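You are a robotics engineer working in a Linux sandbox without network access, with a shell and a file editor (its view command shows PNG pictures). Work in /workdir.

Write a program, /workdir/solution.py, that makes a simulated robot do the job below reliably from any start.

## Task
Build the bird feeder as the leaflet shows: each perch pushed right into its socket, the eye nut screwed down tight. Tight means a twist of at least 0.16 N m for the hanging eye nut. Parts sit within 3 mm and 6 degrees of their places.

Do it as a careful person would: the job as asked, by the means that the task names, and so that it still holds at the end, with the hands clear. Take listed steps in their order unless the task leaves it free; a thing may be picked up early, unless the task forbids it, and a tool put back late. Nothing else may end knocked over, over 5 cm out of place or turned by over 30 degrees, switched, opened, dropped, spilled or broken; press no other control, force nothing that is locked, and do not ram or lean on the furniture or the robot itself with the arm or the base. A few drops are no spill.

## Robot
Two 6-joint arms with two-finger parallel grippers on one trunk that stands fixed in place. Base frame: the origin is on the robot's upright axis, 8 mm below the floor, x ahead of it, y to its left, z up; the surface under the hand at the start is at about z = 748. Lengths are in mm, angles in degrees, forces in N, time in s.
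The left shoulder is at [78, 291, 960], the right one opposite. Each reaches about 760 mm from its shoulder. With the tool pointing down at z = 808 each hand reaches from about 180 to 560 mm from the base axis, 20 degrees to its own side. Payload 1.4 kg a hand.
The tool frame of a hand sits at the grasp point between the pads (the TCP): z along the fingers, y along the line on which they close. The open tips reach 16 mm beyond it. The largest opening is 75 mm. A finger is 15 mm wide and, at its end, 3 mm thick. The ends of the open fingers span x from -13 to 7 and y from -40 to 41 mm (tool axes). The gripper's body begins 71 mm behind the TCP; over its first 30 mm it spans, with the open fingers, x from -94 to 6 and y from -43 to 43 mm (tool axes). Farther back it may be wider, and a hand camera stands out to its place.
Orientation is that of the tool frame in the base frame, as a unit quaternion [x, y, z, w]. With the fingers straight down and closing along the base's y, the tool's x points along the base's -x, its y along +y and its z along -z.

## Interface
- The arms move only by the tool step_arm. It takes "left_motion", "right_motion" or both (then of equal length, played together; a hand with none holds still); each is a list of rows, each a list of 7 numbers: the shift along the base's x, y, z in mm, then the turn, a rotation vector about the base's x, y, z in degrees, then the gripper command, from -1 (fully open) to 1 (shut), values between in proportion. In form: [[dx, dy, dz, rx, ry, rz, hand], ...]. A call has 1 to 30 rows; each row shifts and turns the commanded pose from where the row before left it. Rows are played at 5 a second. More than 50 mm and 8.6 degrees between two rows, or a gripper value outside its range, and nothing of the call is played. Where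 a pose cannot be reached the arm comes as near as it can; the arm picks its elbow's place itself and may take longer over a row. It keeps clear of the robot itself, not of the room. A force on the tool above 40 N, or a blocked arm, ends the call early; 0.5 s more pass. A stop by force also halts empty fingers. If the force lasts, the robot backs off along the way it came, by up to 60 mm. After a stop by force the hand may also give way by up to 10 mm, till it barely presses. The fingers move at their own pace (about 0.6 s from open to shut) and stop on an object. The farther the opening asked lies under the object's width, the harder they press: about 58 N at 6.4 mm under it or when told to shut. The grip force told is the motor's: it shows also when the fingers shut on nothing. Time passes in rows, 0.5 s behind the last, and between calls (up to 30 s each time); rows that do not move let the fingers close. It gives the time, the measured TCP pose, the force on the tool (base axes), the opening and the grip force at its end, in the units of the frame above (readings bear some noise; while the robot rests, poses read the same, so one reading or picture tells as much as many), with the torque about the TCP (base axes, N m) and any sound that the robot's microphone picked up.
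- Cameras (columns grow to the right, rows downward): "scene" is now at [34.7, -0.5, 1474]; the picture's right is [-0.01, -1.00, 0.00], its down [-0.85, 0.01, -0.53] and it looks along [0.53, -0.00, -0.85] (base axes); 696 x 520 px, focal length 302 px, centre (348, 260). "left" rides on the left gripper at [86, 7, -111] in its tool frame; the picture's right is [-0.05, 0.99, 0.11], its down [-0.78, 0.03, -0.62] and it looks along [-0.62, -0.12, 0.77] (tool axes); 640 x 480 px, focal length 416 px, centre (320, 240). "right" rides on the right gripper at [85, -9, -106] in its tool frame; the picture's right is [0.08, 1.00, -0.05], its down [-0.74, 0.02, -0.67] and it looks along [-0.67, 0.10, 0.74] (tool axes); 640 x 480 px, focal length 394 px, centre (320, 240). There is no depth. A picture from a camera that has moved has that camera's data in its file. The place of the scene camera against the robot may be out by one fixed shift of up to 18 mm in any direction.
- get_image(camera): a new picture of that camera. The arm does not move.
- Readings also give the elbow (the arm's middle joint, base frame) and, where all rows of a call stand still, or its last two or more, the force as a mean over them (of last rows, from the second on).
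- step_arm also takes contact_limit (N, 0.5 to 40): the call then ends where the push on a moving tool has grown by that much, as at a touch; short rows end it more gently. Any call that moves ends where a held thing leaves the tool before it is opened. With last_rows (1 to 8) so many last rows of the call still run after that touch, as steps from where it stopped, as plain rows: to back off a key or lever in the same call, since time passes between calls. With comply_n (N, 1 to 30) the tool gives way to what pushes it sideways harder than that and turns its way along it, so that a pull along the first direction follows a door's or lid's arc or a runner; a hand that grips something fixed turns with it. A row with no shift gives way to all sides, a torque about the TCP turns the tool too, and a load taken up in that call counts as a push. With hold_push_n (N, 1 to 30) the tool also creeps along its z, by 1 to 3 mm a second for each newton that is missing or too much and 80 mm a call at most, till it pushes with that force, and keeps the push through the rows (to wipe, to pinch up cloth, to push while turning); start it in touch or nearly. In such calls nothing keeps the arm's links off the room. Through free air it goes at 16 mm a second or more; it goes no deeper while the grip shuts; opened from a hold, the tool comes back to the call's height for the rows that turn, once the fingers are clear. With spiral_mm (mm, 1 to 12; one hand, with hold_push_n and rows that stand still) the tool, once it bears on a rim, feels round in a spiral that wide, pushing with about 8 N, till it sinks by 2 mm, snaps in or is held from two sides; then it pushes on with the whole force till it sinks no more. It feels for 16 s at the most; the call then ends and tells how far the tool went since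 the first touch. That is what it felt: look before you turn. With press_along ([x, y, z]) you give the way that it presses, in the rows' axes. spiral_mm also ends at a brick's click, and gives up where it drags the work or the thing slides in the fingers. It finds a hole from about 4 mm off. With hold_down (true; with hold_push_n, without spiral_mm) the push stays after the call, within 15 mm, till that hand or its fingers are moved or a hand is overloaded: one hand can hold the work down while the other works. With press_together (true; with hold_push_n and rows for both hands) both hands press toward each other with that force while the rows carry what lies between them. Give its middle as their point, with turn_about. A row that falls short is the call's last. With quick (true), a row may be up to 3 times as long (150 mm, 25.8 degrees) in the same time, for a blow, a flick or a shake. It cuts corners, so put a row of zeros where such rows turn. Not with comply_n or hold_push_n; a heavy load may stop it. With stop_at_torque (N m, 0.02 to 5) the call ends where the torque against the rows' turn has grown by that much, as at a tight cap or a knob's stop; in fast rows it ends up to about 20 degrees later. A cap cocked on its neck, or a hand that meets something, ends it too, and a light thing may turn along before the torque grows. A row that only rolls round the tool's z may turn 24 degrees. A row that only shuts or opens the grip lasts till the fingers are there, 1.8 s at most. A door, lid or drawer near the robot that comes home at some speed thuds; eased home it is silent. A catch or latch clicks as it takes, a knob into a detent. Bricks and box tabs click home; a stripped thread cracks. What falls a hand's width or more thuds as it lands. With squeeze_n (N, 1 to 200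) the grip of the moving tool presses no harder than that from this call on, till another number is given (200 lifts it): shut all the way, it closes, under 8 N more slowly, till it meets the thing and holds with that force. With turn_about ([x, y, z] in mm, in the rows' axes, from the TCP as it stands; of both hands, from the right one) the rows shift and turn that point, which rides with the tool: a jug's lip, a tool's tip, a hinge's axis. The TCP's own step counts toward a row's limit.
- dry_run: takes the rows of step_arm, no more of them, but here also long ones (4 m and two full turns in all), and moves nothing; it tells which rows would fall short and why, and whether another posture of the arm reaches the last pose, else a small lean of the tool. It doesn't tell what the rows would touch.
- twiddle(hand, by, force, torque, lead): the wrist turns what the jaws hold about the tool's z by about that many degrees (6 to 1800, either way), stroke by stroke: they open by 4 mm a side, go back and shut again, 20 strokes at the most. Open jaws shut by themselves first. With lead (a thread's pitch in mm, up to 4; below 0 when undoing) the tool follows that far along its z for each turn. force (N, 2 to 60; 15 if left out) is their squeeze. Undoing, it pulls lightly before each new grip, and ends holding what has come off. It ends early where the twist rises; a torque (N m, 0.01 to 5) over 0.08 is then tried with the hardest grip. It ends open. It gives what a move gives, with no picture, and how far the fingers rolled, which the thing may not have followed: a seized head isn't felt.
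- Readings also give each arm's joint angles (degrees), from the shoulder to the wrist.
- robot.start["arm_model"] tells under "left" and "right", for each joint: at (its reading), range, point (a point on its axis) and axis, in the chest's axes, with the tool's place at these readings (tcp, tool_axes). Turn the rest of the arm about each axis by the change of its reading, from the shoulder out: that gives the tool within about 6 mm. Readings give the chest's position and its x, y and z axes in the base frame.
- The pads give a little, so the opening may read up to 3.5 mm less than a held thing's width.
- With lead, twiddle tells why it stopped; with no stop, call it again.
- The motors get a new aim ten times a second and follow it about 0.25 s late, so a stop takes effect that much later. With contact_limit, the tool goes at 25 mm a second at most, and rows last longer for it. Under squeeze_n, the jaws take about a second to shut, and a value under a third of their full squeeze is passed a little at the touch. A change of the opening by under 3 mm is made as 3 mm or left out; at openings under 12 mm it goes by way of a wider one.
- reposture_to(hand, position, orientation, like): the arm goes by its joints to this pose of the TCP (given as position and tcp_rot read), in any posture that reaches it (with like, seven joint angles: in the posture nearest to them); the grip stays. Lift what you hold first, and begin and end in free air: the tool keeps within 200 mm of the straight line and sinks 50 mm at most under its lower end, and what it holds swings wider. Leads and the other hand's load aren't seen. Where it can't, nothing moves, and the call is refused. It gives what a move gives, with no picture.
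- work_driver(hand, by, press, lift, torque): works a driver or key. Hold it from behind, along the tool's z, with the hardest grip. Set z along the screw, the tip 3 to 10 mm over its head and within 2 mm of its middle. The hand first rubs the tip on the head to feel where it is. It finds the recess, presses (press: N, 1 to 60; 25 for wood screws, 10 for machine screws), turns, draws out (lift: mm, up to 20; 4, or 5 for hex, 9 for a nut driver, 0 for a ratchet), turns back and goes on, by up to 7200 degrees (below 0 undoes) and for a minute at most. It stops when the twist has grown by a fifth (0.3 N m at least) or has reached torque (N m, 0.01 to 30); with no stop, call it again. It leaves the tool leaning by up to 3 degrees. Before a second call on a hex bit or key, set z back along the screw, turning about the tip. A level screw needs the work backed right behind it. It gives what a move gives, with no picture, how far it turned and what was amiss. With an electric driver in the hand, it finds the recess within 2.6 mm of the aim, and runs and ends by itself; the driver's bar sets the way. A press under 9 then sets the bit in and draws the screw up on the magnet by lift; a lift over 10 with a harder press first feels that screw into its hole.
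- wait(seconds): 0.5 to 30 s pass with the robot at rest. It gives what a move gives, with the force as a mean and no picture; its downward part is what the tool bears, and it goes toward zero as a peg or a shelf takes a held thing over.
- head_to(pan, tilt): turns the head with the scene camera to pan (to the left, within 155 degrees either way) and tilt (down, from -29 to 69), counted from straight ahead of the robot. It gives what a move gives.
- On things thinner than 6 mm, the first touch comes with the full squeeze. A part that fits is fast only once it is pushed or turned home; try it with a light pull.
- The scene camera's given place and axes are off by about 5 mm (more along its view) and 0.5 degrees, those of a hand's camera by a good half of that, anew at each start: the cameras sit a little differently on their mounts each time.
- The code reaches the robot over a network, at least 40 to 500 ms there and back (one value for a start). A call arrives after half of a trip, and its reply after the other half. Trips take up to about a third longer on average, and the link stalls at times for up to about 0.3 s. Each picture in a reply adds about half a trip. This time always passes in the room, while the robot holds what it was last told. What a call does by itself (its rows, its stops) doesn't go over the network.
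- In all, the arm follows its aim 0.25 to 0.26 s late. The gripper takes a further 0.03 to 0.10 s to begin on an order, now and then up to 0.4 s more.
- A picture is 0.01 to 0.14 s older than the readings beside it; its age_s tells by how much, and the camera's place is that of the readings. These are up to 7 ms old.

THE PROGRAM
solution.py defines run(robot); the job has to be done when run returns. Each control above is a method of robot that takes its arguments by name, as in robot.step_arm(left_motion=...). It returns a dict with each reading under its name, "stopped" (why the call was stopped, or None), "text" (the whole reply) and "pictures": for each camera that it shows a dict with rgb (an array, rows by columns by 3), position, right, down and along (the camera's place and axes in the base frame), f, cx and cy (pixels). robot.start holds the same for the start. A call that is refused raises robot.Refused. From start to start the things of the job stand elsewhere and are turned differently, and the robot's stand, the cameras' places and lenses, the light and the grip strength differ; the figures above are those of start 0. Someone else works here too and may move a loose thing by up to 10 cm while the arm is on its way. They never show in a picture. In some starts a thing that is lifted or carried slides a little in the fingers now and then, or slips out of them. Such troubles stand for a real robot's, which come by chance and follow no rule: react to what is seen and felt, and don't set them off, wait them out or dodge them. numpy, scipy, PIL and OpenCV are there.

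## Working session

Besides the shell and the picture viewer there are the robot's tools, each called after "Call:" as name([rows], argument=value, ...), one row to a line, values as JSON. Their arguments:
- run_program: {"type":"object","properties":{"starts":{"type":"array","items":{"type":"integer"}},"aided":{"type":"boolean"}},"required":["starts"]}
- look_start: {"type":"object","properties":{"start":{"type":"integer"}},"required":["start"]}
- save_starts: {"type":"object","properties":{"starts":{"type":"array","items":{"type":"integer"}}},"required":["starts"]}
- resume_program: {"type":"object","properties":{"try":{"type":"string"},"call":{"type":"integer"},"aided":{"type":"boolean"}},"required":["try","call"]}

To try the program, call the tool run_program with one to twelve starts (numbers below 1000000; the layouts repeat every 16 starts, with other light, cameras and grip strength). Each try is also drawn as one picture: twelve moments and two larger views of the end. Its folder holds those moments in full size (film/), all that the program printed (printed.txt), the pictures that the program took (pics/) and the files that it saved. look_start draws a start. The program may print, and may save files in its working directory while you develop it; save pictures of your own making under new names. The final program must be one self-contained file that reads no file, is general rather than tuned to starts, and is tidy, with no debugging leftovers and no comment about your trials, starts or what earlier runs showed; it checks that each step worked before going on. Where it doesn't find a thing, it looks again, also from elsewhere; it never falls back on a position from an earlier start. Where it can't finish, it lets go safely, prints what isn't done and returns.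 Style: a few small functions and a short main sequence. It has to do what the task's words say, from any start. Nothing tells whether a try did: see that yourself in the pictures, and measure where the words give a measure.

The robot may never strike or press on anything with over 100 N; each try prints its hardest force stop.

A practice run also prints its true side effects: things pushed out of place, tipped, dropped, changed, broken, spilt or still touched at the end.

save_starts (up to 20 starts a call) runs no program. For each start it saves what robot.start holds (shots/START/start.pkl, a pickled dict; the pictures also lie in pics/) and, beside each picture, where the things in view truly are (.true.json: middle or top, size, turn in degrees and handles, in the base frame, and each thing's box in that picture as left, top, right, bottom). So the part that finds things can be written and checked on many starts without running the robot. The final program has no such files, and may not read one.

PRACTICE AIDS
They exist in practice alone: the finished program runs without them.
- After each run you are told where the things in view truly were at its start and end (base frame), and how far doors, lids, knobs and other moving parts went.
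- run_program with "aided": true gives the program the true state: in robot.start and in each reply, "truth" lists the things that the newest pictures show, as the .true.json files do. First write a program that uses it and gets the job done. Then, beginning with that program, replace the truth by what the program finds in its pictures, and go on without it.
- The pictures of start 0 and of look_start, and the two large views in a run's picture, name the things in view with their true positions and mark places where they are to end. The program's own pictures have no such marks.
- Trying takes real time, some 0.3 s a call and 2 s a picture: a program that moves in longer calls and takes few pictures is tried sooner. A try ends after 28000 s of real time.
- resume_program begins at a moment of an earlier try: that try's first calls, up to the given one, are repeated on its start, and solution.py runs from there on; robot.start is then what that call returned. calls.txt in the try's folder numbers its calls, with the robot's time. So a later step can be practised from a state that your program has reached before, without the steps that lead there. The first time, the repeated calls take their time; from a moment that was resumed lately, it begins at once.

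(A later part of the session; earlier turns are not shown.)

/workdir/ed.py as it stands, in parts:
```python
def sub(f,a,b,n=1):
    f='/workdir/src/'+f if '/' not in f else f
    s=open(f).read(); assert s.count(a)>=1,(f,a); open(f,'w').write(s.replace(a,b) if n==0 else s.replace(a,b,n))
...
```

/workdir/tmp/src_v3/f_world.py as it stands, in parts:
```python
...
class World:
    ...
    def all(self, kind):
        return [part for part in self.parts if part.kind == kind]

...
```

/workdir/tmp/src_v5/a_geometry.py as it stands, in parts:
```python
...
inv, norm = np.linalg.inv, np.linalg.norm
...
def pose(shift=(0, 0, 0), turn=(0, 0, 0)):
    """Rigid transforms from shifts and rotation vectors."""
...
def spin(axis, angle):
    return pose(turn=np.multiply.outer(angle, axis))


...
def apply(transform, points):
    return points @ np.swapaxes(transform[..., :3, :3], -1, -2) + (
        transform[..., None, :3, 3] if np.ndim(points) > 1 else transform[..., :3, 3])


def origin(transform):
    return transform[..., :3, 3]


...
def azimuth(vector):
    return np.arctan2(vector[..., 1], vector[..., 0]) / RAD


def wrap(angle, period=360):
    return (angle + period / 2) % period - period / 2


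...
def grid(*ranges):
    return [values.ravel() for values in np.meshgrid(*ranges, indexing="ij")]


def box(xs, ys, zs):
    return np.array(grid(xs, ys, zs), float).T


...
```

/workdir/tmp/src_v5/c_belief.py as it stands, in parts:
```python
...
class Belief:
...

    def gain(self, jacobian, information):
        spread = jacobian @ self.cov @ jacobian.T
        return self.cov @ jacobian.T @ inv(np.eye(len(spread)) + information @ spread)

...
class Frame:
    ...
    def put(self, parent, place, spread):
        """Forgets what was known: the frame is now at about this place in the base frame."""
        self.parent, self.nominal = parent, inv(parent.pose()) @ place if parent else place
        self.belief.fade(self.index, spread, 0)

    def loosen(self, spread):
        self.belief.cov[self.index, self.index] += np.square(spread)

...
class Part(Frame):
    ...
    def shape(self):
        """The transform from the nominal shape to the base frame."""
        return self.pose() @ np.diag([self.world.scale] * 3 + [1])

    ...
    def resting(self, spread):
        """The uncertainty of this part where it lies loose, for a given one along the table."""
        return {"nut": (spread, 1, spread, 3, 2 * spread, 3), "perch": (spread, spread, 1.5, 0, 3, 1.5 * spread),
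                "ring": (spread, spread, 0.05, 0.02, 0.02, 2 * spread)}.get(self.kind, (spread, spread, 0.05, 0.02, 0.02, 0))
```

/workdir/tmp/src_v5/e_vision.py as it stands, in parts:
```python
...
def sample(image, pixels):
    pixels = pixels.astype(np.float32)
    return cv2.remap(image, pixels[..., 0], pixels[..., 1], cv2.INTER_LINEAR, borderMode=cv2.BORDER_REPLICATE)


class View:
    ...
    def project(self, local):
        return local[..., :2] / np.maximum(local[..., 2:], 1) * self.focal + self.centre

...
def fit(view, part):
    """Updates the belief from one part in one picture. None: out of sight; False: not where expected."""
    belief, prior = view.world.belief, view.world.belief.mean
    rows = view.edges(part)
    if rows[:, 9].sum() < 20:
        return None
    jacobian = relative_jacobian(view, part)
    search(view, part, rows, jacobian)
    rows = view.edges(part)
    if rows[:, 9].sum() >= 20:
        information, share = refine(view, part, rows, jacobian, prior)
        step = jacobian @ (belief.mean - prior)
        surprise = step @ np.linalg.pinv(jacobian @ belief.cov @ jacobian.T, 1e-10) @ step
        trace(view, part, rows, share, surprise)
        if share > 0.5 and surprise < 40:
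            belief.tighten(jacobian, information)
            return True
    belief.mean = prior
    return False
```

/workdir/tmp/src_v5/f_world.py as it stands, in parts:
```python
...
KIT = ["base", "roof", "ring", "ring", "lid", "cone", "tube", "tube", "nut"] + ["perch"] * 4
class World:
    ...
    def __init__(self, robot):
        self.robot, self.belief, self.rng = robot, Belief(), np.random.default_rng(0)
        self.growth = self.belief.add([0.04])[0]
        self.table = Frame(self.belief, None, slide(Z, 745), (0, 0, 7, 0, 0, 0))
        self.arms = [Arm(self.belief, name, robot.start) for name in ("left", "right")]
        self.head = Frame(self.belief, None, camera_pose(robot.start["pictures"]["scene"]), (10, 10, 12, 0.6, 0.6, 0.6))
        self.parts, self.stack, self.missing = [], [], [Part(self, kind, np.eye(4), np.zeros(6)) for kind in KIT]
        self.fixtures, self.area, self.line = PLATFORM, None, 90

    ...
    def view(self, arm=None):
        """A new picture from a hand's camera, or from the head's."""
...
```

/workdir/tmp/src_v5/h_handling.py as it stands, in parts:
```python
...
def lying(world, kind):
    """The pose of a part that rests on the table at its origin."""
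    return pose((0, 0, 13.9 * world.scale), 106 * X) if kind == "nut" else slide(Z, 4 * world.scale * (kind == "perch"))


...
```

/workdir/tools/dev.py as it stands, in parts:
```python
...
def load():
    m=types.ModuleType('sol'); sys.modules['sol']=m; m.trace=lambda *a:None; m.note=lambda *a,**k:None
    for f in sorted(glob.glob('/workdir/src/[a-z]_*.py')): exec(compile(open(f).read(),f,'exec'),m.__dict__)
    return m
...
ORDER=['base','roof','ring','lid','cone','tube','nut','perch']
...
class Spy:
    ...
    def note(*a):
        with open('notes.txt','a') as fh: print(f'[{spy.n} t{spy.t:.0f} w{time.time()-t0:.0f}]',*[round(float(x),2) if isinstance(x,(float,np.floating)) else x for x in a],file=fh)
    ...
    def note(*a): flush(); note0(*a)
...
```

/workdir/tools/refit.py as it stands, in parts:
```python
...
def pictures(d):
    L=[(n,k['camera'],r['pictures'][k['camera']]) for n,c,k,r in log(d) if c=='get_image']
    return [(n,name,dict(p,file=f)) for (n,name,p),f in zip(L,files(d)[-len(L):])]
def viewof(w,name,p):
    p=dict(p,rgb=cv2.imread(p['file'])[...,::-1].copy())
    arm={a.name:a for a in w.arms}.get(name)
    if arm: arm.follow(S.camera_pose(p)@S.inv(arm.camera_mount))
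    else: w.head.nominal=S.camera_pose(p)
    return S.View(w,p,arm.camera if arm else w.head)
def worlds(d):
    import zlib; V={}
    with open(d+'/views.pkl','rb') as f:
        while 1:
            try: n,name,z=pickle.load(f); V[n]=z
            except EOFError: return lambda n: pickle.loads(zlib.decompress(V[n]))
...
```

View /workdir/tmp/m.png

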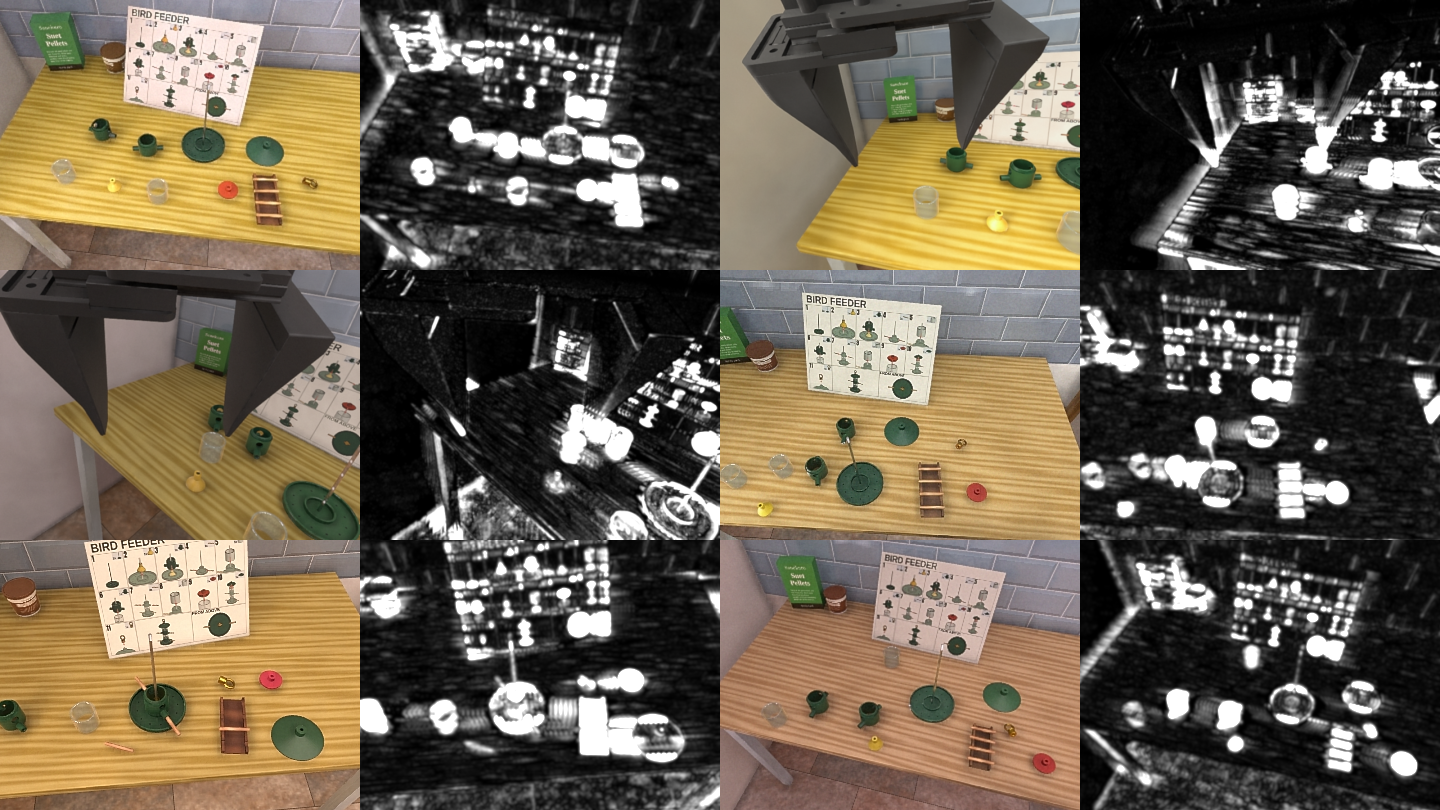

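```bash
cd /workdir && cat > src/l_detect.py <<'E'
# ---------------------------------------------------------------- finding loose parts

# Weights on log RGB that give about 1 for a part against the table, the least that they give,
# and the range of the part's brightness against the table.
TINTS = {"base": ((-2, 2, 0), 0.4, -9, 0.1), "roof": ((-2, 2, 0), 0.4, -9, 0.1), "ring": ((-2, 2, 0), 0.4, -9, -0.25),
         "lid": ((1.6, -1.6, 0), 0.42, -9, 0), "cone": ((0.7, 1, -1.7), -0.1, -0.2, 9), "tube": ((-3, -0.4, 3), 0.3, -0.45, 9),
         "nut": ((1.2, 1, -2.2), 0.1, -9, 0.15), "perch": ((0, 0.7, 0.7), 0, -0.5, 9)}


def stances(world, kind):
    """The poses in which a part can rest on the table at its origin; the usual one comes first."""
    return lying(world, kind)[None]


def centroid(polygon):
    moments = cv2.moments(polygon)
    return np.array([moments["m10"], moments["m01"]]) / (moments["m00"] + 1e-9)


def overlap(first, second):
    common = cv2.intersectConvexConvex(first, second)[0]
    return common / (cv2.contourArea(first) + cv2.contourArea(second) - common + 1e-9)


class Scan:
    """A view seen as patches that stand out from the table, whose grain is taken out of the picture."""

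    def __init__(self, view):
        self.view, self.world, self.camera = view, view.world, view.camera.pose()
        self.plane = np.r_[np.c_[view.focal * np.eye(2), view.centre], [Z]] @ (inv(self.camera) @ self.world.table.pose())[:3, [0, 1, 3]]
        tones, free = np.log(cv2.GaussianBlur(view.rgb.astype(np.float32), (0, 0), 0.8) + 8), self.open_to_sight()
        spots = box(np.arange(200, 800, 7), np.arange(-600, 601, 7), [1])
        spots = spots[(spots @ self.world.area.T).max(1) < 40]
        spots = spots[sample(np.pad(np.float32(free[1:-1, 1:-1]), 1), self.pixels(spots[None]))[0] > 0.9]
        self.tones = None
        if len(spots) > 60:
            tones -= np.median(sample(tones, self.pixels(spots[None]))[0], 0)
            self.table = norm(np.diff(tones), axis=2) < 0.25
            if self.world.grain is None:
                self.world.grain = self.grain(tones, spots)
            self.tones = tones - self.bare_table(tones, free & self.table & (tones[..., 1] > -0.35))
            self.oddness = np.sqrt(cv2.GaussianBlur(((self.tones @ ODDNESS.T) ** 2).sum(2), (0, 0), 0.8))

    def pixels(self, spots):
        image = spots @ self.plane.T
        return image[..., :2] / np.maximum(image[..., 2:], 1e-3)

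    def grain(self, tones, spots):
        """The direction in which the table's colour changes least."""
        ways = spin(Z, np.arange(0, 180, 0.5))[:, None, :3, 0]
        ahead, behind = (sample(tones, self.pixels(spots + length * ways)) for length in (12, -12))
        return ways[np.minimum(norm(ahead - behind, axis=2), 0.15).mean(1).argmin(), 0]

    def bare_table(self, tones, bare):
        """The table's own colour at each pixel: the mean of the bare table along the grain."""
        layers = np.dstack([tones, bare]) * bare[..., None]
        total = sum(cv2.warpPerspective(layers, self.plane @ (np.eye(3) + np.outer(length * self.world.grain, Z)) @ inv(self.plane),
                                        bare.shape[::-1]) for length in np.r_[-75:-20:10, 25:80:10])
        return total[..., :3] / (total[..., 3:] + 0.2)

    def silhouette(self, kind, place):
        cloud = CLOUDS[kind][CLOUDS[kind][:, 2] < (12 if kind == "base" else 99)] * self.world.scale
        return cv2.convexHull(self.view.project(apply(inv(self.camera) @ place, cloud)).clip(-3000, 3000).astype(np.float32))

    def filled(self, polygon, growth=0):
        mask = cv2.fillConvexPoly(np.zeros(self.view.rgb.shape[:2], np.uint8), np.rint(polygon).astype(np.int32), 1)
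        return cv2.dilate(mask, np.ones((2 * growth + 1,) * 2, np.uint8)) > 0

    def open_to_sight(self, *ignore):
        """The pixels that neither the robot nor a known part covers."""
        covered = [self.filled(self.silhouette(part.kind, part.pose()), 1) for part in self.world.parts if part not in ignore]
        return np.isinf(self.view.robot_depth) & ~np.any(covered, 0)

    def likeness(self, kind):
        likeness = self.tones @ np.float32(TINTS[kind][0])
        if kind == "perch":
            size = int(12 * self.view.focal / (origin(self.camera)[2] - self.world.level)) | 1
            return cv2.morphologyEx(likeness, cv2.MORPH_TOPHAT, np.ones((size, size), np.uint8))
        return likeness

    def presence(self, part):
        """How well a part stands out where it is believed to be; None if that can't be seen."""
        polygon = self.silhouette(part.kind, part.pose())
        inside, around = (self.filled(polygon, growth) & self.open_to_sight(part) for growth in (0, 7))
        if self.tones is None or inside.sum() < 0.7 * cv2.contourArea(polygon) + 5 or around.sum() < inside.sum() + 20:
            return None
        return max(np.clip(cue[inside], 0, 1).mean() - np.clip(np.median(cue[around & ~inside]), 0, 1)
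                   for cue in (self.likeness(part.kind), self.oddness))

    def on_plane(self, pixel, height):
        ray = self.camera[:3, :3] @ np.r_[(pixel - self.view.centre) / self.view.focal, 1]
        return origin(self.camera) + ray * (self.world.level + height - origin(self.camera)[2]) / min(ray[2], -1e-3)

    def patches(self, kind):
        """The outlines and the strength of patches that have about a part's colour and size and lie on the table."""
        likeness, free, (_, least, darkest, brightest) = self.likeness(kind), self.open_to_sight(), TINTS[kind]
        for mask in [cue > level for cue in (likeness, self.oddness) for level in (0.25, 0.37, 0.55, 0.8, 1.1)]:
            for contour in cv2.findContours(np.uint8(mask & free), cv2.RETR_LIST, cv2.CHAIN_APPROX_SIMPLE)[0]:
                if cv2.contourArea(contour, oriented=True) > -12:
                    continue
                polygon = cv2.convexHull(np.float32(contour + [(0.5, 0), (-0.5, 0), (0, 0.5), (0, -0.5)]).reshape(-1, 2))
                spot = self.on_plane(centroid(polygon), 15)
                expected = self.silhouette(kind, pose(spot - 15 * Z) @ lying(self.world, kind))
                if 180 < spot[0] < 900 and abs(spot[1]) < 700 and 0.35 < cv2.contourArea(polygon) / (cv2.contourArea(expected) + 1) < 2.2:
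                    inside, around = self.filled(polygon), self.filled(polygon, 6) & ~self.filled(polygon, 2)
                    strength = min(likeness[inside].mean(), 1)
                    if strength > least and darkest < np.median(self.tones[inside, 1]) < brightest and self.table[around].mean() > 0.4:
                        yield polygon, strength

    def candidates(self, kind):
        """For each patch, the pose in which a part covers it best, with a score. The best come first."""
        found = []
        for polygon, strength in self.patches(kind):
            for stance in stances(self.world, kind):
                lift = 11.7 * (kind == "perch" and strength > 0.5)
                height = apply(stance, CLOUDS[kind])[:, 2].clip(0, 58).mean() + lift
                spot = self.on_plane(centroid(polygon), height)
                for yaw in {"ring": range(0, 180, 10), "perch": range(0, 180, 5), "nut": range(0, 360, 15)}.get(kind, [0]):
                    place = pose(spot + (lift - height) * Z, yaw * Z) @ stance
                    place = pose(spot - self.on_plane(centroid(self.silhouette(kind, place)), height)) @ place
                    found.append((overlap(polygon, self.silhouette(kind, place)) + (0.5 if kind == "perch" else 0.3) * strength, place))
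        best = []
        for score, place in sorted(found, key=lambda entry: -entry[0]):
            if score > 0.7 and len(best) < 6 and all(norm(origin(place) - origin(other)) > 15 for _, other in best):
                best.append((score, place))
        return best


def detect(view, part):
    """Searches a picture for a missing part. It is taken to be at the best patch, if its edges fit there."""
    world, scan, trials = view.world, Scan(view), []
    before = world.belief.state()
    for score, place in scan.candidates(part.kind) if scan.tones is not None else []:
        part.put(world.table, place, part.resting(4))
        world.parts.append(part)
        trials.append((score + (fit(view, part) or 0), part.nominal, world.belief.state()))
        trace_trial(view, part, score, trials[-1][0] - score)
        world.parts.remove(part)
        world.belief.restore(before)
    score, part.nominal, state = max(trials, key=lambda trial: trial[0], default=(0, part.nominal, None))
    if score > 1.6:
        world.belief.restore(state)
        part.loosen(part.resting(4))
        world.missing.remove(part)
        world.parts.append(part)
        note("found", part.kind, score, origin(part.pose()))


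E
python3 - <<'E'
from ed import *
sub('l_detect.py','''

def stances(''','''ODDNESS = np.float32([(-6.6, 6.6, 0), (1.65, 1.65, -3.3), (0, 2.3, 0)])


def stances(''')
sub('c_belief.py','''    def gain(self''','''    def state(self):
        return self.mean.copy(), self.cov.copy()

    def restore(self, state):
        self.mean, self.cov = (entries.copy() for entries in state)

    def gain(self''')
sub('e_vision.py','''"""Updates the belief from one part in one picture. None: out of sight; False: not where expected."""''','''"""Updates the belief from one part in one picture, and gives the share of its edges that fit.

    None: it is out of sight. 0: it is not where it was expected."""''')
sub('e_vision.py','''            return True
    belief.mean = prior
    return False''','''            return share
    belief.mean = prior
    return 0''')
sub('f_world.py','self.fixtures, self.area, self.line = PLATFORM, None, 90','''self.fixtures, self.grain, self.line = PLATFORM, None, 90
        self.area = ConvexHull(box((420, 620), (-300, 300))).equations''')
sub('a_geometry.py','''def box(xs, ys, zs):
    return np.array(grid(xs, ys, zs), float).T''','''def box(*ranges):
    return np.array(grid(*ranges), float).T''')
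sub('/workdir/tools/dev.py','m.trace=lambda *a:None;','m.trace=m.trace_trial=lambda *a:None;')
E
cat > tmp/dt.py <<'E'
import sys; sys.path.insert(0,'/workdir/tools'); from refit import *
R={}
for d in (sorted(glob.glob('/workdir/runs/033_*'))+sorted(glob.glob('/workdir/runs/032_*')))[int(sys.argv[1])::2]:
    W=worlds(d); P=pictures(d)[:15]; grain=None; G=[]
    for i,(n,name,p) in enumerate(P):
        w=W(P[1][0] if i==0 else n); v=viewof(w,name,p); w.grain=grain if i>2 else None; w.area=S.ConvexHull(S.box((420, 620), (-300, 300))).equations
        for q in w.parts: S.fit(v,q)
        if i>2: w.area=S.ConvexHull(np.array([S.origin(q.pose())[:2] for q in w.parts])).equations
        sc=S.Scan(v); allp=list(w.parts); grain=w.grain; G+=[S.azimuth(grain)]*(i<3)
        if sc.tones is None: continue
        pres={q:sc.presence(q) for q in allp}; at={q:q.pose() for q in allp}; st=w.belief.state(); nom={q:q.nominal for q in allp}
        for q in allp:
            q.nominal=S.pose(S.spin(S.Z,w.rng.uniform(0,360))[:3,0]*(70 if q.kind!='perch' else 18))@q.nominal; x=sc.presence(q); q.nominal=nom[q]
            if x is not None: R.setdefault((q.kind,name=='scene','absent'),[]).append(x)
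        for j,kind in enumerate(dev.ORDER):
            w.parts=[q for q in allp if q.kind in dev.ORDER[:j]]; mine=[q for q in allp if q.kind==kind]
            if len(mine)<S.KIT.count(kind): continue
            C=[]; S.trace_trial=lambda v,p,a,b:C.append((a,b,p.pose())); w.missing=[mine[0]]; S.detect(v,mine[0]); w.belief.restore(st); mine[0].nominal=nom[mine[0]]; C.sort(key=lambda c:-c[0]-c[1])
            cen=lambda T:S.apply(T,S.CLOUDS[kind][S.CLOUDS[kind][:,2]<60].mean(0))
            dist=lambda c,q:S.norm(cen(c[2])-cen(at[q]))
            for q in mine:
                c=[c for c in C if dist(c,q)<14]
                if pres[q] is not None: R.setdefault((kind,name=='scene','true'),[]).append((*(c[0][:2] if c else (0,0)),pres[q],abs(S.wrap(S.azimuth(c[0][2][:3,0])-S.azimuth(at[q][:3,0]),360 if kind=='nut' else 180)) if c else 0,d[-3:],i))
            c=[c for c in C if min(dist(c,q) for q in mine)>25]
            if c: R.setdefault((kind,name=='scene','false'),[]).append((*c[0][:2],0,0,d[-3:],i,min((round(dist(c[0],q)),q.kind) for q in allp)))
    print(d[-3:],np.round(G,1),end='; ')
pickle.dump(R,open(f'/workdir/tmp/dt{sys.argv[1]}.pkl','wb'))
E
cat > tmp/dt2.py <<'E'
import pickle,numpy as np
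np.set_printoptions(precision=2,suppress=True,linewidth=200)
R={}
for i in (0,1):
    for k,v in pickle.load(open(f'/workdir/tmp/dt{i}.pkl','rb')).items(): R.setdefault(k,[]).extend(v)
for k in sorted(R):
    if k[2]=='true':
        A=np.array([x[:4] for x in R[k]])
        print(k[0],'scene' if k[1] else 'hand',len(A),np.percentile(A[:,0]+A[:,1],(2,10,25,50)),'pres',np.percentile(A[:,2],(0,5)),'abs',np.percentile(R[k[0],k[1],'absent'],(50,90)),*(['yaw',np.percentile(A[:,3],(80,95,100)).round()] if k[0] in('ring','nut','perch') else []))
        print('    false',*[f'{x[0]:.2f}+{x[1]:.2f} {x[4]}:{x[5]} {x[6][1]}{x[6][0]};' for x in sorted(R.get((k[0],k[1],'false'),[]),key=lambda x:-x[0]-x[1])[:4] if x[1]])
E
export OMP_NUM_THREADS=1 OPENBLAS_NUM_THREADS=1; time (python3 tmp/dt.py 0 & python3 tmp/dt.py 1; wait); echo; python3 tmp/dt2.py
```

```text
100 [83.  82.5 82. ]; 102 [93. 94. 94.]; 104 [72.5 73.  73.5]; 106 [90.  89.5 89.5]; t96 [53. 53. 53.]; t98 [95.  95.5 95.5]; rt0 [53. 53. 53.]; rt3 [91.  91.5 91.5]; 101 [81.5 82.  82. ]; 103 [73.5 73.  73. ]; 105 [80.  80.5 80. ]; 107 [82.5 82.  82. ]; t97 [57.  56.5 56.5]; t99 [91.  90.5 90.5]; t15 [97.  97.5 97.5]; rt9 [80.  80.5 80.5]; 
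base hand 74 [1.87 1.95 2.02 2.08] pres [0.68 0.82] abs [0.37 0.44]
    false 0.77+0.50 104:12 base50; 0.71+0.53 102:8 base41;
base scene 48 [1.94 2.   2.01 2.04] pres [0.78 0.8 ] abs [0.36 0.41]
    false 0.78+0.54 106:1 ring31; 0.78+0.53 101:0 ring24; 0.75+0.50 101:2 ring24;
cone hand 44 [0.   1.77 1.97 2.09] pres [0.35 0.45] abs [0.03 0.07]
    false 0.99+0.55 101:11 nut8; 0.89+0.53 t98:11 nut8; 0.74+0.66 106:7 nut17; 0.80+0.59 t98:7 nut11;
cone scene 47 [0.   1.8  1.97 2.04] pres [0.47 0.57] abs [0.02 0.05]
    false 0.95+0.71 104:1 nut9; 0.86+0.76 rt0:1 nut8; 0.88+0.71 100:0 nut14; 0.89+0.66 101:1 nut12;
lid hand 49 [1.61 2.01 2.08 2.11] pres [0.67 0.75] abs [0.01 0.07]
    false
lid scene 44 [2.01 2.09 2.13 2.17] pres [0.81 0.83] abs [0.01 0.04]
    false
nut hand 65 [0.49 1.82 1.95 2.01] pres [0.02 0.53] abs [0.03 0.12] yaw [ 9. 15. 40.]
    false 1.18+0.90 rt9:9 nut45; 1.05+0.66 t15:6 perch36; 0.97+0.69 102:13 ring368; 0.90+0.74 t99:8 cone12;
nut scene 48 [1.7  1.8  1.87 1.96] pres [0.68 0.72] abs [0.02 0.07] yaw [  5.  16. 162.]
    false 1.05+0.73 t99:2 perch28; 1.04+0.73 t99:1 perch28; 0.86+0.79 t15:2 perch33; 0.87+0.76 t15:1 perch31;
perch hand 206 [0.   0.   1.74 2.01] pres [0.   0.48] abs [0.08 0.44] yaw [2. 4. 9.]
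    false 1.15+0.97 rt3:13 ring213; 1.09+0.96 t99:13 ring330; 1.09+0.89 t15:12 ring152; 1.05+0.90 101:7 perch214;
perch scene 192 [0.   1.82 1.9  2.  ] pres [0.38 0.51] abs [0.22 0.51] yaw [2. 2. 4.]
    false 1.10+0.89 t98:2 perch27; 0.97+0.92 102:0 perch71; 0.94+0.87 102:2 perch92; 0.89+0.89 103:2 tube135;
ring hand 153 [0.   1.66 1.95 2.04] pres [0.55 0.63] abs [0.13 0.28] yaw [ 1. 46. 84.]
    false 0.87+0.54 rt3:7 base54; 0.83+0.56 t96:13 base57; 0.80+0.55 rt9:14 base63; 0.78+0.57 rt3:8 base59;
ring scene 95 [1.9  1.94 1.97 2.02] pres [0.59 0.69] abs [0.12 0.26] yaw [1. 1. 5.]
    false
roof hand 69 [1.74 2.09 2.16 2.2 ] pres [0.78 0.82] abs [0.28 0.33]
    false 0.98+0.82 rt9:14 base12; 0.99+0.78 rt3:7 base14; 1.00+0.70 rt3:6 base12; 0.93+0.76 102:13 base12;
roof scene 48 [2.1  2.13 2.16 2.2 ] pres [0.81 0.83] abs [0.29 0.33]
    false 0.97+0.61 rt9:0 ring30; 0.97+0.59 rt9:2 ring33; 0.97+0.56 rt9:1 ring33; 0.98+0.50 106:0 ring30;
tube hand 129 [0.   0.   1.76 1.93] pres [0.37 0.57] abs [0.06 0.25]
    false 0.86+0.95 100:6 ring2; 0.79+1.00 101:11 ring4; 1.02+0.70 t98:5 ring15; 0.74+0.96 rt9:8 ring4;
tube scene 94 [0.   1.63 1.87 1.95] pres [0.53 0.59] abs [0.07 0.2 ]
    false 0.85+0.76 103:0 ring31; 0.88+0.70 103:1 ring35; 0.92+0.56 t99:2 base48; 0.81+0.66 rt0:1 ring41;
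real	3m0.206s
user	5m45.707s
sys	0m2.216s
```

```bash
cd /workdir && ls && wc -l src/*.py && cat src/a_geometry.py src/b_shapes.py src/c_belief.py
```

```text
ed.py
exp.py
pics
runs
shots
solution.py
src
start0
tmp
tools
  104 src/a_geometry.py
  129 src/b_shapes.py
   90 src/c_belief.py
  150 src/d_arm.py
  176 src/e_vision.py
   62 src/f_world.py
  278 src/g_motion.py
  285 src/h_handling.py
   59 src/i_stack.py
  166 src/j_perch.py
   66 src/k_nut.py
  149 src/l_detect.py
   49 src/m_survey.py
   59 src/z_main.py
 1822 total
"""Builds the bird feeder: cone, ring, perches, tube, ring, perches, tube, lid, roof, eye nut.

One Kalman filter holds the errors of both arms and the cameras together with the poses of all
parts. It is fed by fitting the parts' outlines to the pictures. All planning is done in the
true frame and turned into the arms' own readings at the last moment. Units: mm, degrees, N.
"""
from contextlib import suppress

import cv2
import numpy as np
from scipy.spatial import ConvexHull, cKDTree
from scipy.spatial.transform import Rotation

X, Y, Z = np.eye(3)
RAD = np.pi / 180
inv, norm = np.linalg.inv, np.linalg.norm


class Trouble(Exception):
    """A step that did not work and cannot be made good where it was noticed."""


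# ---------------------------------------------------------------- geometry

def pose(shift=(0, 0, 0), turn=(0, 0, 0)):
    """Rigid transforms from shifts and rotation vectors."""
    shift, turn = np.broadcast_arrays(np.asarray(shift, float), np.asarray(turn, float))
    result = np.zeros(shift.shape[:-1] + (4, 4))
    matrices = Rotation.from_rotvec(turn.reshape(-1, 3) * RAD).as_matrix()
    result[..., :3, :3] = matrices.reshape(turn.shape + (3,))
    result[..., :3, 3] = shift
    result[..., 3, 3] = 1
    return result


def quaternion_pose(shift, quaternion):
    return pose(shift, Rotation.from_quat(quaternion).as_rotvec() / RAD)


def spin(axis, angle):
    return pose(turn=np.multiply.outer(angle, axis))


def slide(axis, length):
    return pose(np.multiply.outer(length, axis))


def apply(transform, points):
    return points @ np.swapaxes(transform[..., :3, :3], -1, -2) + (
        transform[..., None, :3, 3] if np.ndim(points) > 1 else transform[..., :3, 3])


def origin(transform):
    return transform[..., :3, 3]


def difference(goal, start):
    """Shift and rotation vector, in base axes, that lead from one pose to another."""
    turn = Rotation.from_matrix(goal[..., :3, :3] @ np.swapaxes(start[..., :3, :3], -1, -2))
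    return np.concatenate([origin(goal) - origin(start), turn.as_rotvec() / RAD], -1)


def nudged(start, step):
    """The inverse of difference."""
    result = spin(1, step[..., 3:]) @ start
    result[..., :3, 3] = origin(start) + step[..., :3]
    return result


def adjoint(frame):
    """Maps a small motion in a frame's own axes to a twist about the base origin."""
    axes = frame[:3, :3]
    return np.block([[axes, np.cross(origin(frame), axes.T).T * RAD], [0 * axes, axes * RAD]])


def azimuth(vector):
    return np.arctan2(vector[..., 1], vector[..., 0]) / RAD


def wrap(angle, period=360):
    return (angle + period / 2) % period - period / 2


def unit(vectors):
    return vectors / (norm(vectors, axis=-1, keepdims=True) + 1e-12)


def grid(*ranges):
    return [values.ravel() for values in np.meshgrid(*ranges, indexing="ij")]


def box(*ranges):
    return np.array(grid(*ranges), float).T


def thinned(points, step):
    return points[np.unique(np.rint(points / step), axis=0, return_index=True)[1]]


def aimed(heading, pitch):
    """Tool orientation with level jaws, leaning forward from straight down by pitch."""
    return spin(Z, heading) @ spin(Y, 180 - np.asarray(pitch, float))


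# ---------------------------------------------------------------- shapes

class Solid:
    """A body of revolution, given by its (radius, height) outline."""

    def __init__(self, outline, frame=np.eye(4)):
        self.outline, self.frame = np.array(outline, float), frame
        self.low, (self.radius, self.high) = self.outline[:, 1].min() - 1, self.outline.max(0) + 1
        section = np.zeros((int(4 * (self.high - self.low)) + 2, int(4 * self.radius) + 2), np.uint8)
        cv2.fillPoly(section, [np.rint(4 * (self.outline - (0, self.low))).astype(np.int32)], 1)
        self.section = cv2.erode(section, np.ones((3, 3), np.uint8))

    def revolve(self, planar, angles):
        """(radius, height) vectors turned to the given angles, in the part's axes."""
        radius, height, angles = np.broadcast_arrays(*np.transpose(planar), angles)
        return np.c_[radius * np.cos(angles), radius * np.sin(angles), height] @ self.frame[:3, :3].T

    def cloud(self, step=9):
        """Points all over the surface."""
        points = []
        for a, b in zip(self.outline, np.roll(self.outline, -1, 0)):
            for corner in np.linspace(a, b, int(norm(b - a) / step) + 1, endpoint=False):
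                count = int(2 * np.pi * corner[0] / step) + 3
                points.append(self.revolve(corner, np.arange(count) * 2 * np.pi / count))
        return np.vstack(points) + origin(self.frame)

    def hides(self, points, eye):
        """Which of the points this solid hides from the eye."""
        points, eye = apply(inv(self.frame), points), apply(inv(self.frame), eye)
        rays = unit(eye - points) + 1e-9
        a, b = (rays[:, :2] ** 2).sum(1), (points[:, :2] * rays[:, :2]).sum(1)
        root = np.sqrt(np.maximum(b * b - a * ((points[:, :2] ** 2).sum(1) - self.radius ** 2), 0))
        caps = np.sort((np.array([self.low, self.high]) - points[:, 2:]) / rays[:, 2:])
        near = np.maximum(np.maximum((-b - root) / a, caps[:, 0]), 0.3)
        far = np.minimum(np.minimum((-b + root) / a, caps[:, 1]), norm(eye - points, axis=1))
        hit = far > near
        depths = near[hit, None] + (far - near)[hit, None] * np.linspace(0, 1, 60) ** 1.5
        samples = points[hit, None] + depths[..., None] * rays[hit, None]
        rows = np.rint(4 * (samples[..., 2] - self.low)).astype(int)
        hit[hit] = self.section[rows, np.rint(4 * norm(samples[..., :2], axis=2)).astype(int)].any(1)
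        return hit

    def edges(self, eye, step):
        """Rows of point, tangent, outward normal and 1 (silhouette) or 0 (crease) seen from the eye."""
        eye = apply(inv(self.frame), eye)
        reach, bearing = np.hypot(*eye[:2]) + 1e-9, np.arctan2(eye[1], eye[0])
        sides = np.roll(self.outline, -1, 0) - self.outline
        normals = unit(sides[:, ::-1] * (1, -1))
        rows = []
        for i, (radius, height) in enumerate(self.outline):
            angles = np.linspace(0, 2 * np.pi, max(12, int(2 * np.pi * radius / step)), endpoint=False)
            before, after = (n[0] * (reach * np.cos(angles - bearing) - radius) + n[1] * (eye[2] - height) > 0
                             for n in (normals[i - 1], normals[i]))
            silhouette = (before != after) & (sides[i - 1] @ normals[i] > 0)
            keep = (silhouette | before & after & (normals[i - 1] @ normals[i] < 0.8)) & (radius > 0)
            rows.append(np.c_[self.revolve((radius, height), angles), self.revolve((1, 0), angles + np.pi / 2),
                              self.revolve(normals[i - 1] + normals[i], angles), silhouette][keep])
            graze = (radius - normals[i, 1] * (eye[2] - height) / max(normals[i, 0], 1e-6)) / reach
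            count = int(norm(sides[i]) / step + 0.7)
            if normals[i, 0] > 0.05 and abs(graze) < 1 and count:
                along = self.outline[i] + np.outer((np.arange(count) + 0.5) / count, sides[i])
                for angle in bearing + np.arccos(graze) * np.array([1, -1]):
                    angles = np.full(count, angle)
                    rows.append(np.c_[self.revolve(along, angles), self.revolve(unit(sides[i]), angles),
                                      self.revolve(normals[i], angles), np.ones(count)])
        rows = np.vstack(rows)
        rows[:, :3] += origin(self.frame)
        return rows


# The kit at nominal size; the true size is estimated as one common scale.
ROD_TOP, SOCKET_HEIGHT, SOCKET_MOUTH, SOCKET_FLOOR, PERCH_HALF, EYE_HEIGHT = 247, 15.7, 48, 30, 35, 28.5
SOCKET = [(0, 28.6), (7.7, 28.6), (7.7, SOCKET_MOUTH), (5.5, SOCKET_MOUTH), (4.2, 46.1),
          (4.2, SOCKET_FLOOR), (0, SOCKET_FLOOR)]
EYE = [(13 + 3.1 * np.cos(a), 3.1 * np.sin(a)) for a in np.arange(0, 360, 36) * RAD]
SHAPES = {
    "base": [Solid([(0, 0), (68.8, 0), (69.7, 0.8), (69.7, 11.4), (65.9, 11.4), (65.9, 3.9), (28.7, 3.9),
                    (28.7, 10.9), (25.3, 10.9), (25.3, 3.9), (0, 3.9)]),
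             Solid([(0, 3.9), (3, 3.9), (3, 229), (2.7, 229.5), (2.7, ROD_TOP), (0, ROD_TOP)])],
    "cone": [Solid([(3.6, 0), (20.5, 0), (20.5, 3), (7.4, 20), (7.4, 34.8), (3.6, 34.8)])],
    "ring": [Solid([(21.8, 0), (23.9, 0), (25, 1), (25, 6.6), (28.8, 6.6), (28.8, 50.8), (25, 50.8), (25, 56.4),
                    (23.9, 57.9), (21.8, 57.9)]),
             Solid(SOCKET, pose(SOCKET_HEIGHT * Z, 90 * Y)), Solid(SOCKET, pose(SOCKET_HEIGHT * Z, -90 * Y))],
    "tube": [Solid([(25.6, 0), (28.9, 0), (28.9, 49.5), (25.6, 49.5)])],
    "lid": [Solid([(3.4, 0), (23.3, 0), (24.1, 0.6), (24.1, 7.2), (28.8, 7.2), (28.8, 11.4), (8.8, 11.9),
                   (8.8, 23.7), (3.4, 23.7)])],
    "roof": [Solid([(3.5, 19.9), (57, 0), (59.9, 0), (59.9, 2.6), (11.3, 21.8), (11.3, 35.4), (3.5, 35.4)])],
    "perch": [Solid([(0, -PERCH_HALF), (3, -PERCH_HALF), (4, -33.3), (4, 33.3), (3, PERCH_HALF), (0, PERCH_HALF)],
                    spin(Y, 90))],
    "nut": [Solid([(2.8, 0), (9.8, 0), (9.8, 16.3), (0, 16.3), (0, 12), (2.8, 12)]),
            Solid(EYE, pose(EYE_HEIGHT * Z, 90 * X))],
}
CLOUDS = {kind: thinned(np.vstack([solid.cloud() for solid in solids]), 5) for kind, solids in SHAPES.items()}


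class Hull:
    """A convex piece of the robot, or of what it carries."""

    def __init__(self, *points):
        hull = ConvexHull(np.vstack(points))
        self.corners = hull.points[hull.vertices]
        self.planes = np.unique(hull.equations.round(3), axis=0).astype(np.float32)
        faces = hull.points[hull.simplices]
        self.cloud = thinned(np.linspace(faces, np.roll(faces, 1, 1), 16).reshape(-1, 3), 20)

    def distance(self, frames, points):
        """A lower bound on the distance to the points, for the piece in each of the frames."""
        reach = apply(frames, self.corners)
        near = points[((points > reach.min((0, 1)) - 60) & (points < reach.max((0, 1)) + 60)).all(1)]
        planes = self.planes @ inv(frames).astype(np.float32)
        gaps = planes @ np.c_[near, np.ones(len(near))].T.astype(np.float32)
        return gaps.max(1).min(1, initial=60)


LOADS = {kind: Hull(box(*np.transpose([cloud.min(0), cloud.max(0)])) * 1.03) for kind, cloud in CLOUDS.items()}
KNUCKLE = [(6, 0, -15), (6, 5, -15), (-24, 0, -15), (-24, 11, -15), (-8, 11, -15)]
FINGER = [Hull(box((-6, 5), (0, 3), [16]), KNUCKLE),
          Hull(KNUCKLE, box([6], (0, 10), [-66]), box((-60, -28), (0, 37), [-52]), box((-94, -28), (0, 37), [-66]))]
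PALM = [Hull(box((-94, 6), (-43, 43), (-71, -101))), Hull(box((-78, -10), (-34, 34), (-101, -200)))]
LENS = Hull(box((-14, 14), (-14, 14), (-27, 2)))
BOOM = Hull(box([-15], (-12, 12), (-115, -140)), box([95], (-20, 20), (-120, -135)))
UPPER_ARM = Hull(box((-40, 40), (-45, 45), (80, 300)))
FOREARM = Hull(box((-95, 35), (-45, 45), (-35, 60)), box((-95, -25), (-45, 45), [280]))
WRIST = Hull(box((-65, 45), (-40, 40), (-30, 110)))
PLATFORM = np.vstack([box([165], np.arange(-470, 471, 20), np.arange(755, 896, 20)),
                      box([85, 105, 125, 145], np.arange(-470, 471, 20), [895]),
                      box([60], (-40, 0, 40), np.arange(910, 1400, 30))])


# ---------------------------------------------------------------- the estimate

class Belief:
    """Mean and covariance of everything that is uncertain."""

    def __init__(self, size=152):
        self.mean, self.cov, self.used = np.zeros(size), np.zeros((size, size)), 0

    def add(self, spread):
        index = np.arange(self.used, self.used + len(spread))
        self.used += len(spread)
        self.fade(index, spread, 0)
        return index

    def fade(self, index, spread, keep):
        """Lets entries drift toward zero with the given spread; keep = 0 forgets them wholly."""
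        self.mean[index] *= keep
        self.cov[index] *= keep
        self.cov[:, index] *= keep
        self.cov[index, index] += (1 - keep ** 2) * np.square(spread)

    def state(self):
        return self.mean.copy(), self.cov.copy()

    def restore(self, state):
        self.mean, self.cov = (entries.copy() for entries in state)

    def gain(self, jacobian, information):
        spread = jacobian @ self.cov @ jacobian.T
        return self.cov @ jacobian.T @ inv(np.eye(len(spread)) + information @ spread)

    def tighten(self, jacobian, information):
        self.cov -= self.gain(jacobian, information) @ information @ jacobian @ self.cov
        self.cov = (self.cov + self.cov.T) / 2

    def observe(self, jacobian, misfit, noise):
        information = np.diag(1 / np.square(noise))
        self.mean = self.mean + self.gain(jacobian, information) @ information @ misfit
        self.tighten(jacobian, information)


class Frame:
    """An uncertain pose that rides on its parent frame."""

    def __init__(self, belief, parent, place, spread):
        self.belief, self.index = belief, belief.add(spread)
        self.put(parent, place, spread)

    def put(self, parent, place, spread):
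        """Forgets what was known: the frame is now at about this place in the base frame."""
        self.parent, self.nominal = parent, inv(parent.pose()) @ place if parent else place
        self.belief.fade(self.index, spread, 0)

    def loosen(self, spread):
        self.belief.cov[self.index, self.index] += np.square(spread)

    def local(self):
        return self.nominal @ pose(*self.belief.mean[self.index].reshape(2, 3))

    def pose(self):
        return self.parent.pose() @ self.local() if self.parent else self.local()

    def jacobian(self):
        """The frame's twist for each entry of the belief."""
        result = self.parent.jacobian() if self.parent else np.zeros((6, len(self.belief.mean)))
        result[:, self.index] = adjoint(self.pose())
        return result


class Part(Frame):
    def __init__(self, world, kind, place, spread):
        super().__init__(world.belief, world.table, place, spread)
        self.kind, self.world = kind, world

    def shape(self):
        """The transform from the nominal shape to the base frame."""
        return self.pose() @ np.diag([self.world.scale] * 3 + [1])

    def point(self, *local):
        return apply(self.shape(), np.array(local, float))

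    def cloud(self):
        return apply(self.shape(), CLOUDS[self.kind])

    def resting(self, spread):
        """The uncertainty of this part where it lies loose, for a given one along the table."""
        return {"nut": (spread, 1, spread, 3, 2 * spread, 3), "perch": (spread, spread, 1.5, 0, 3, 1.5 * spread),
                "ring": (spread, spread, 0.05, 0.02, 0.02, 2 * spread)}.get(self.kind, (spread, spread, 0.05, 0.02, 0.02, 0))
```

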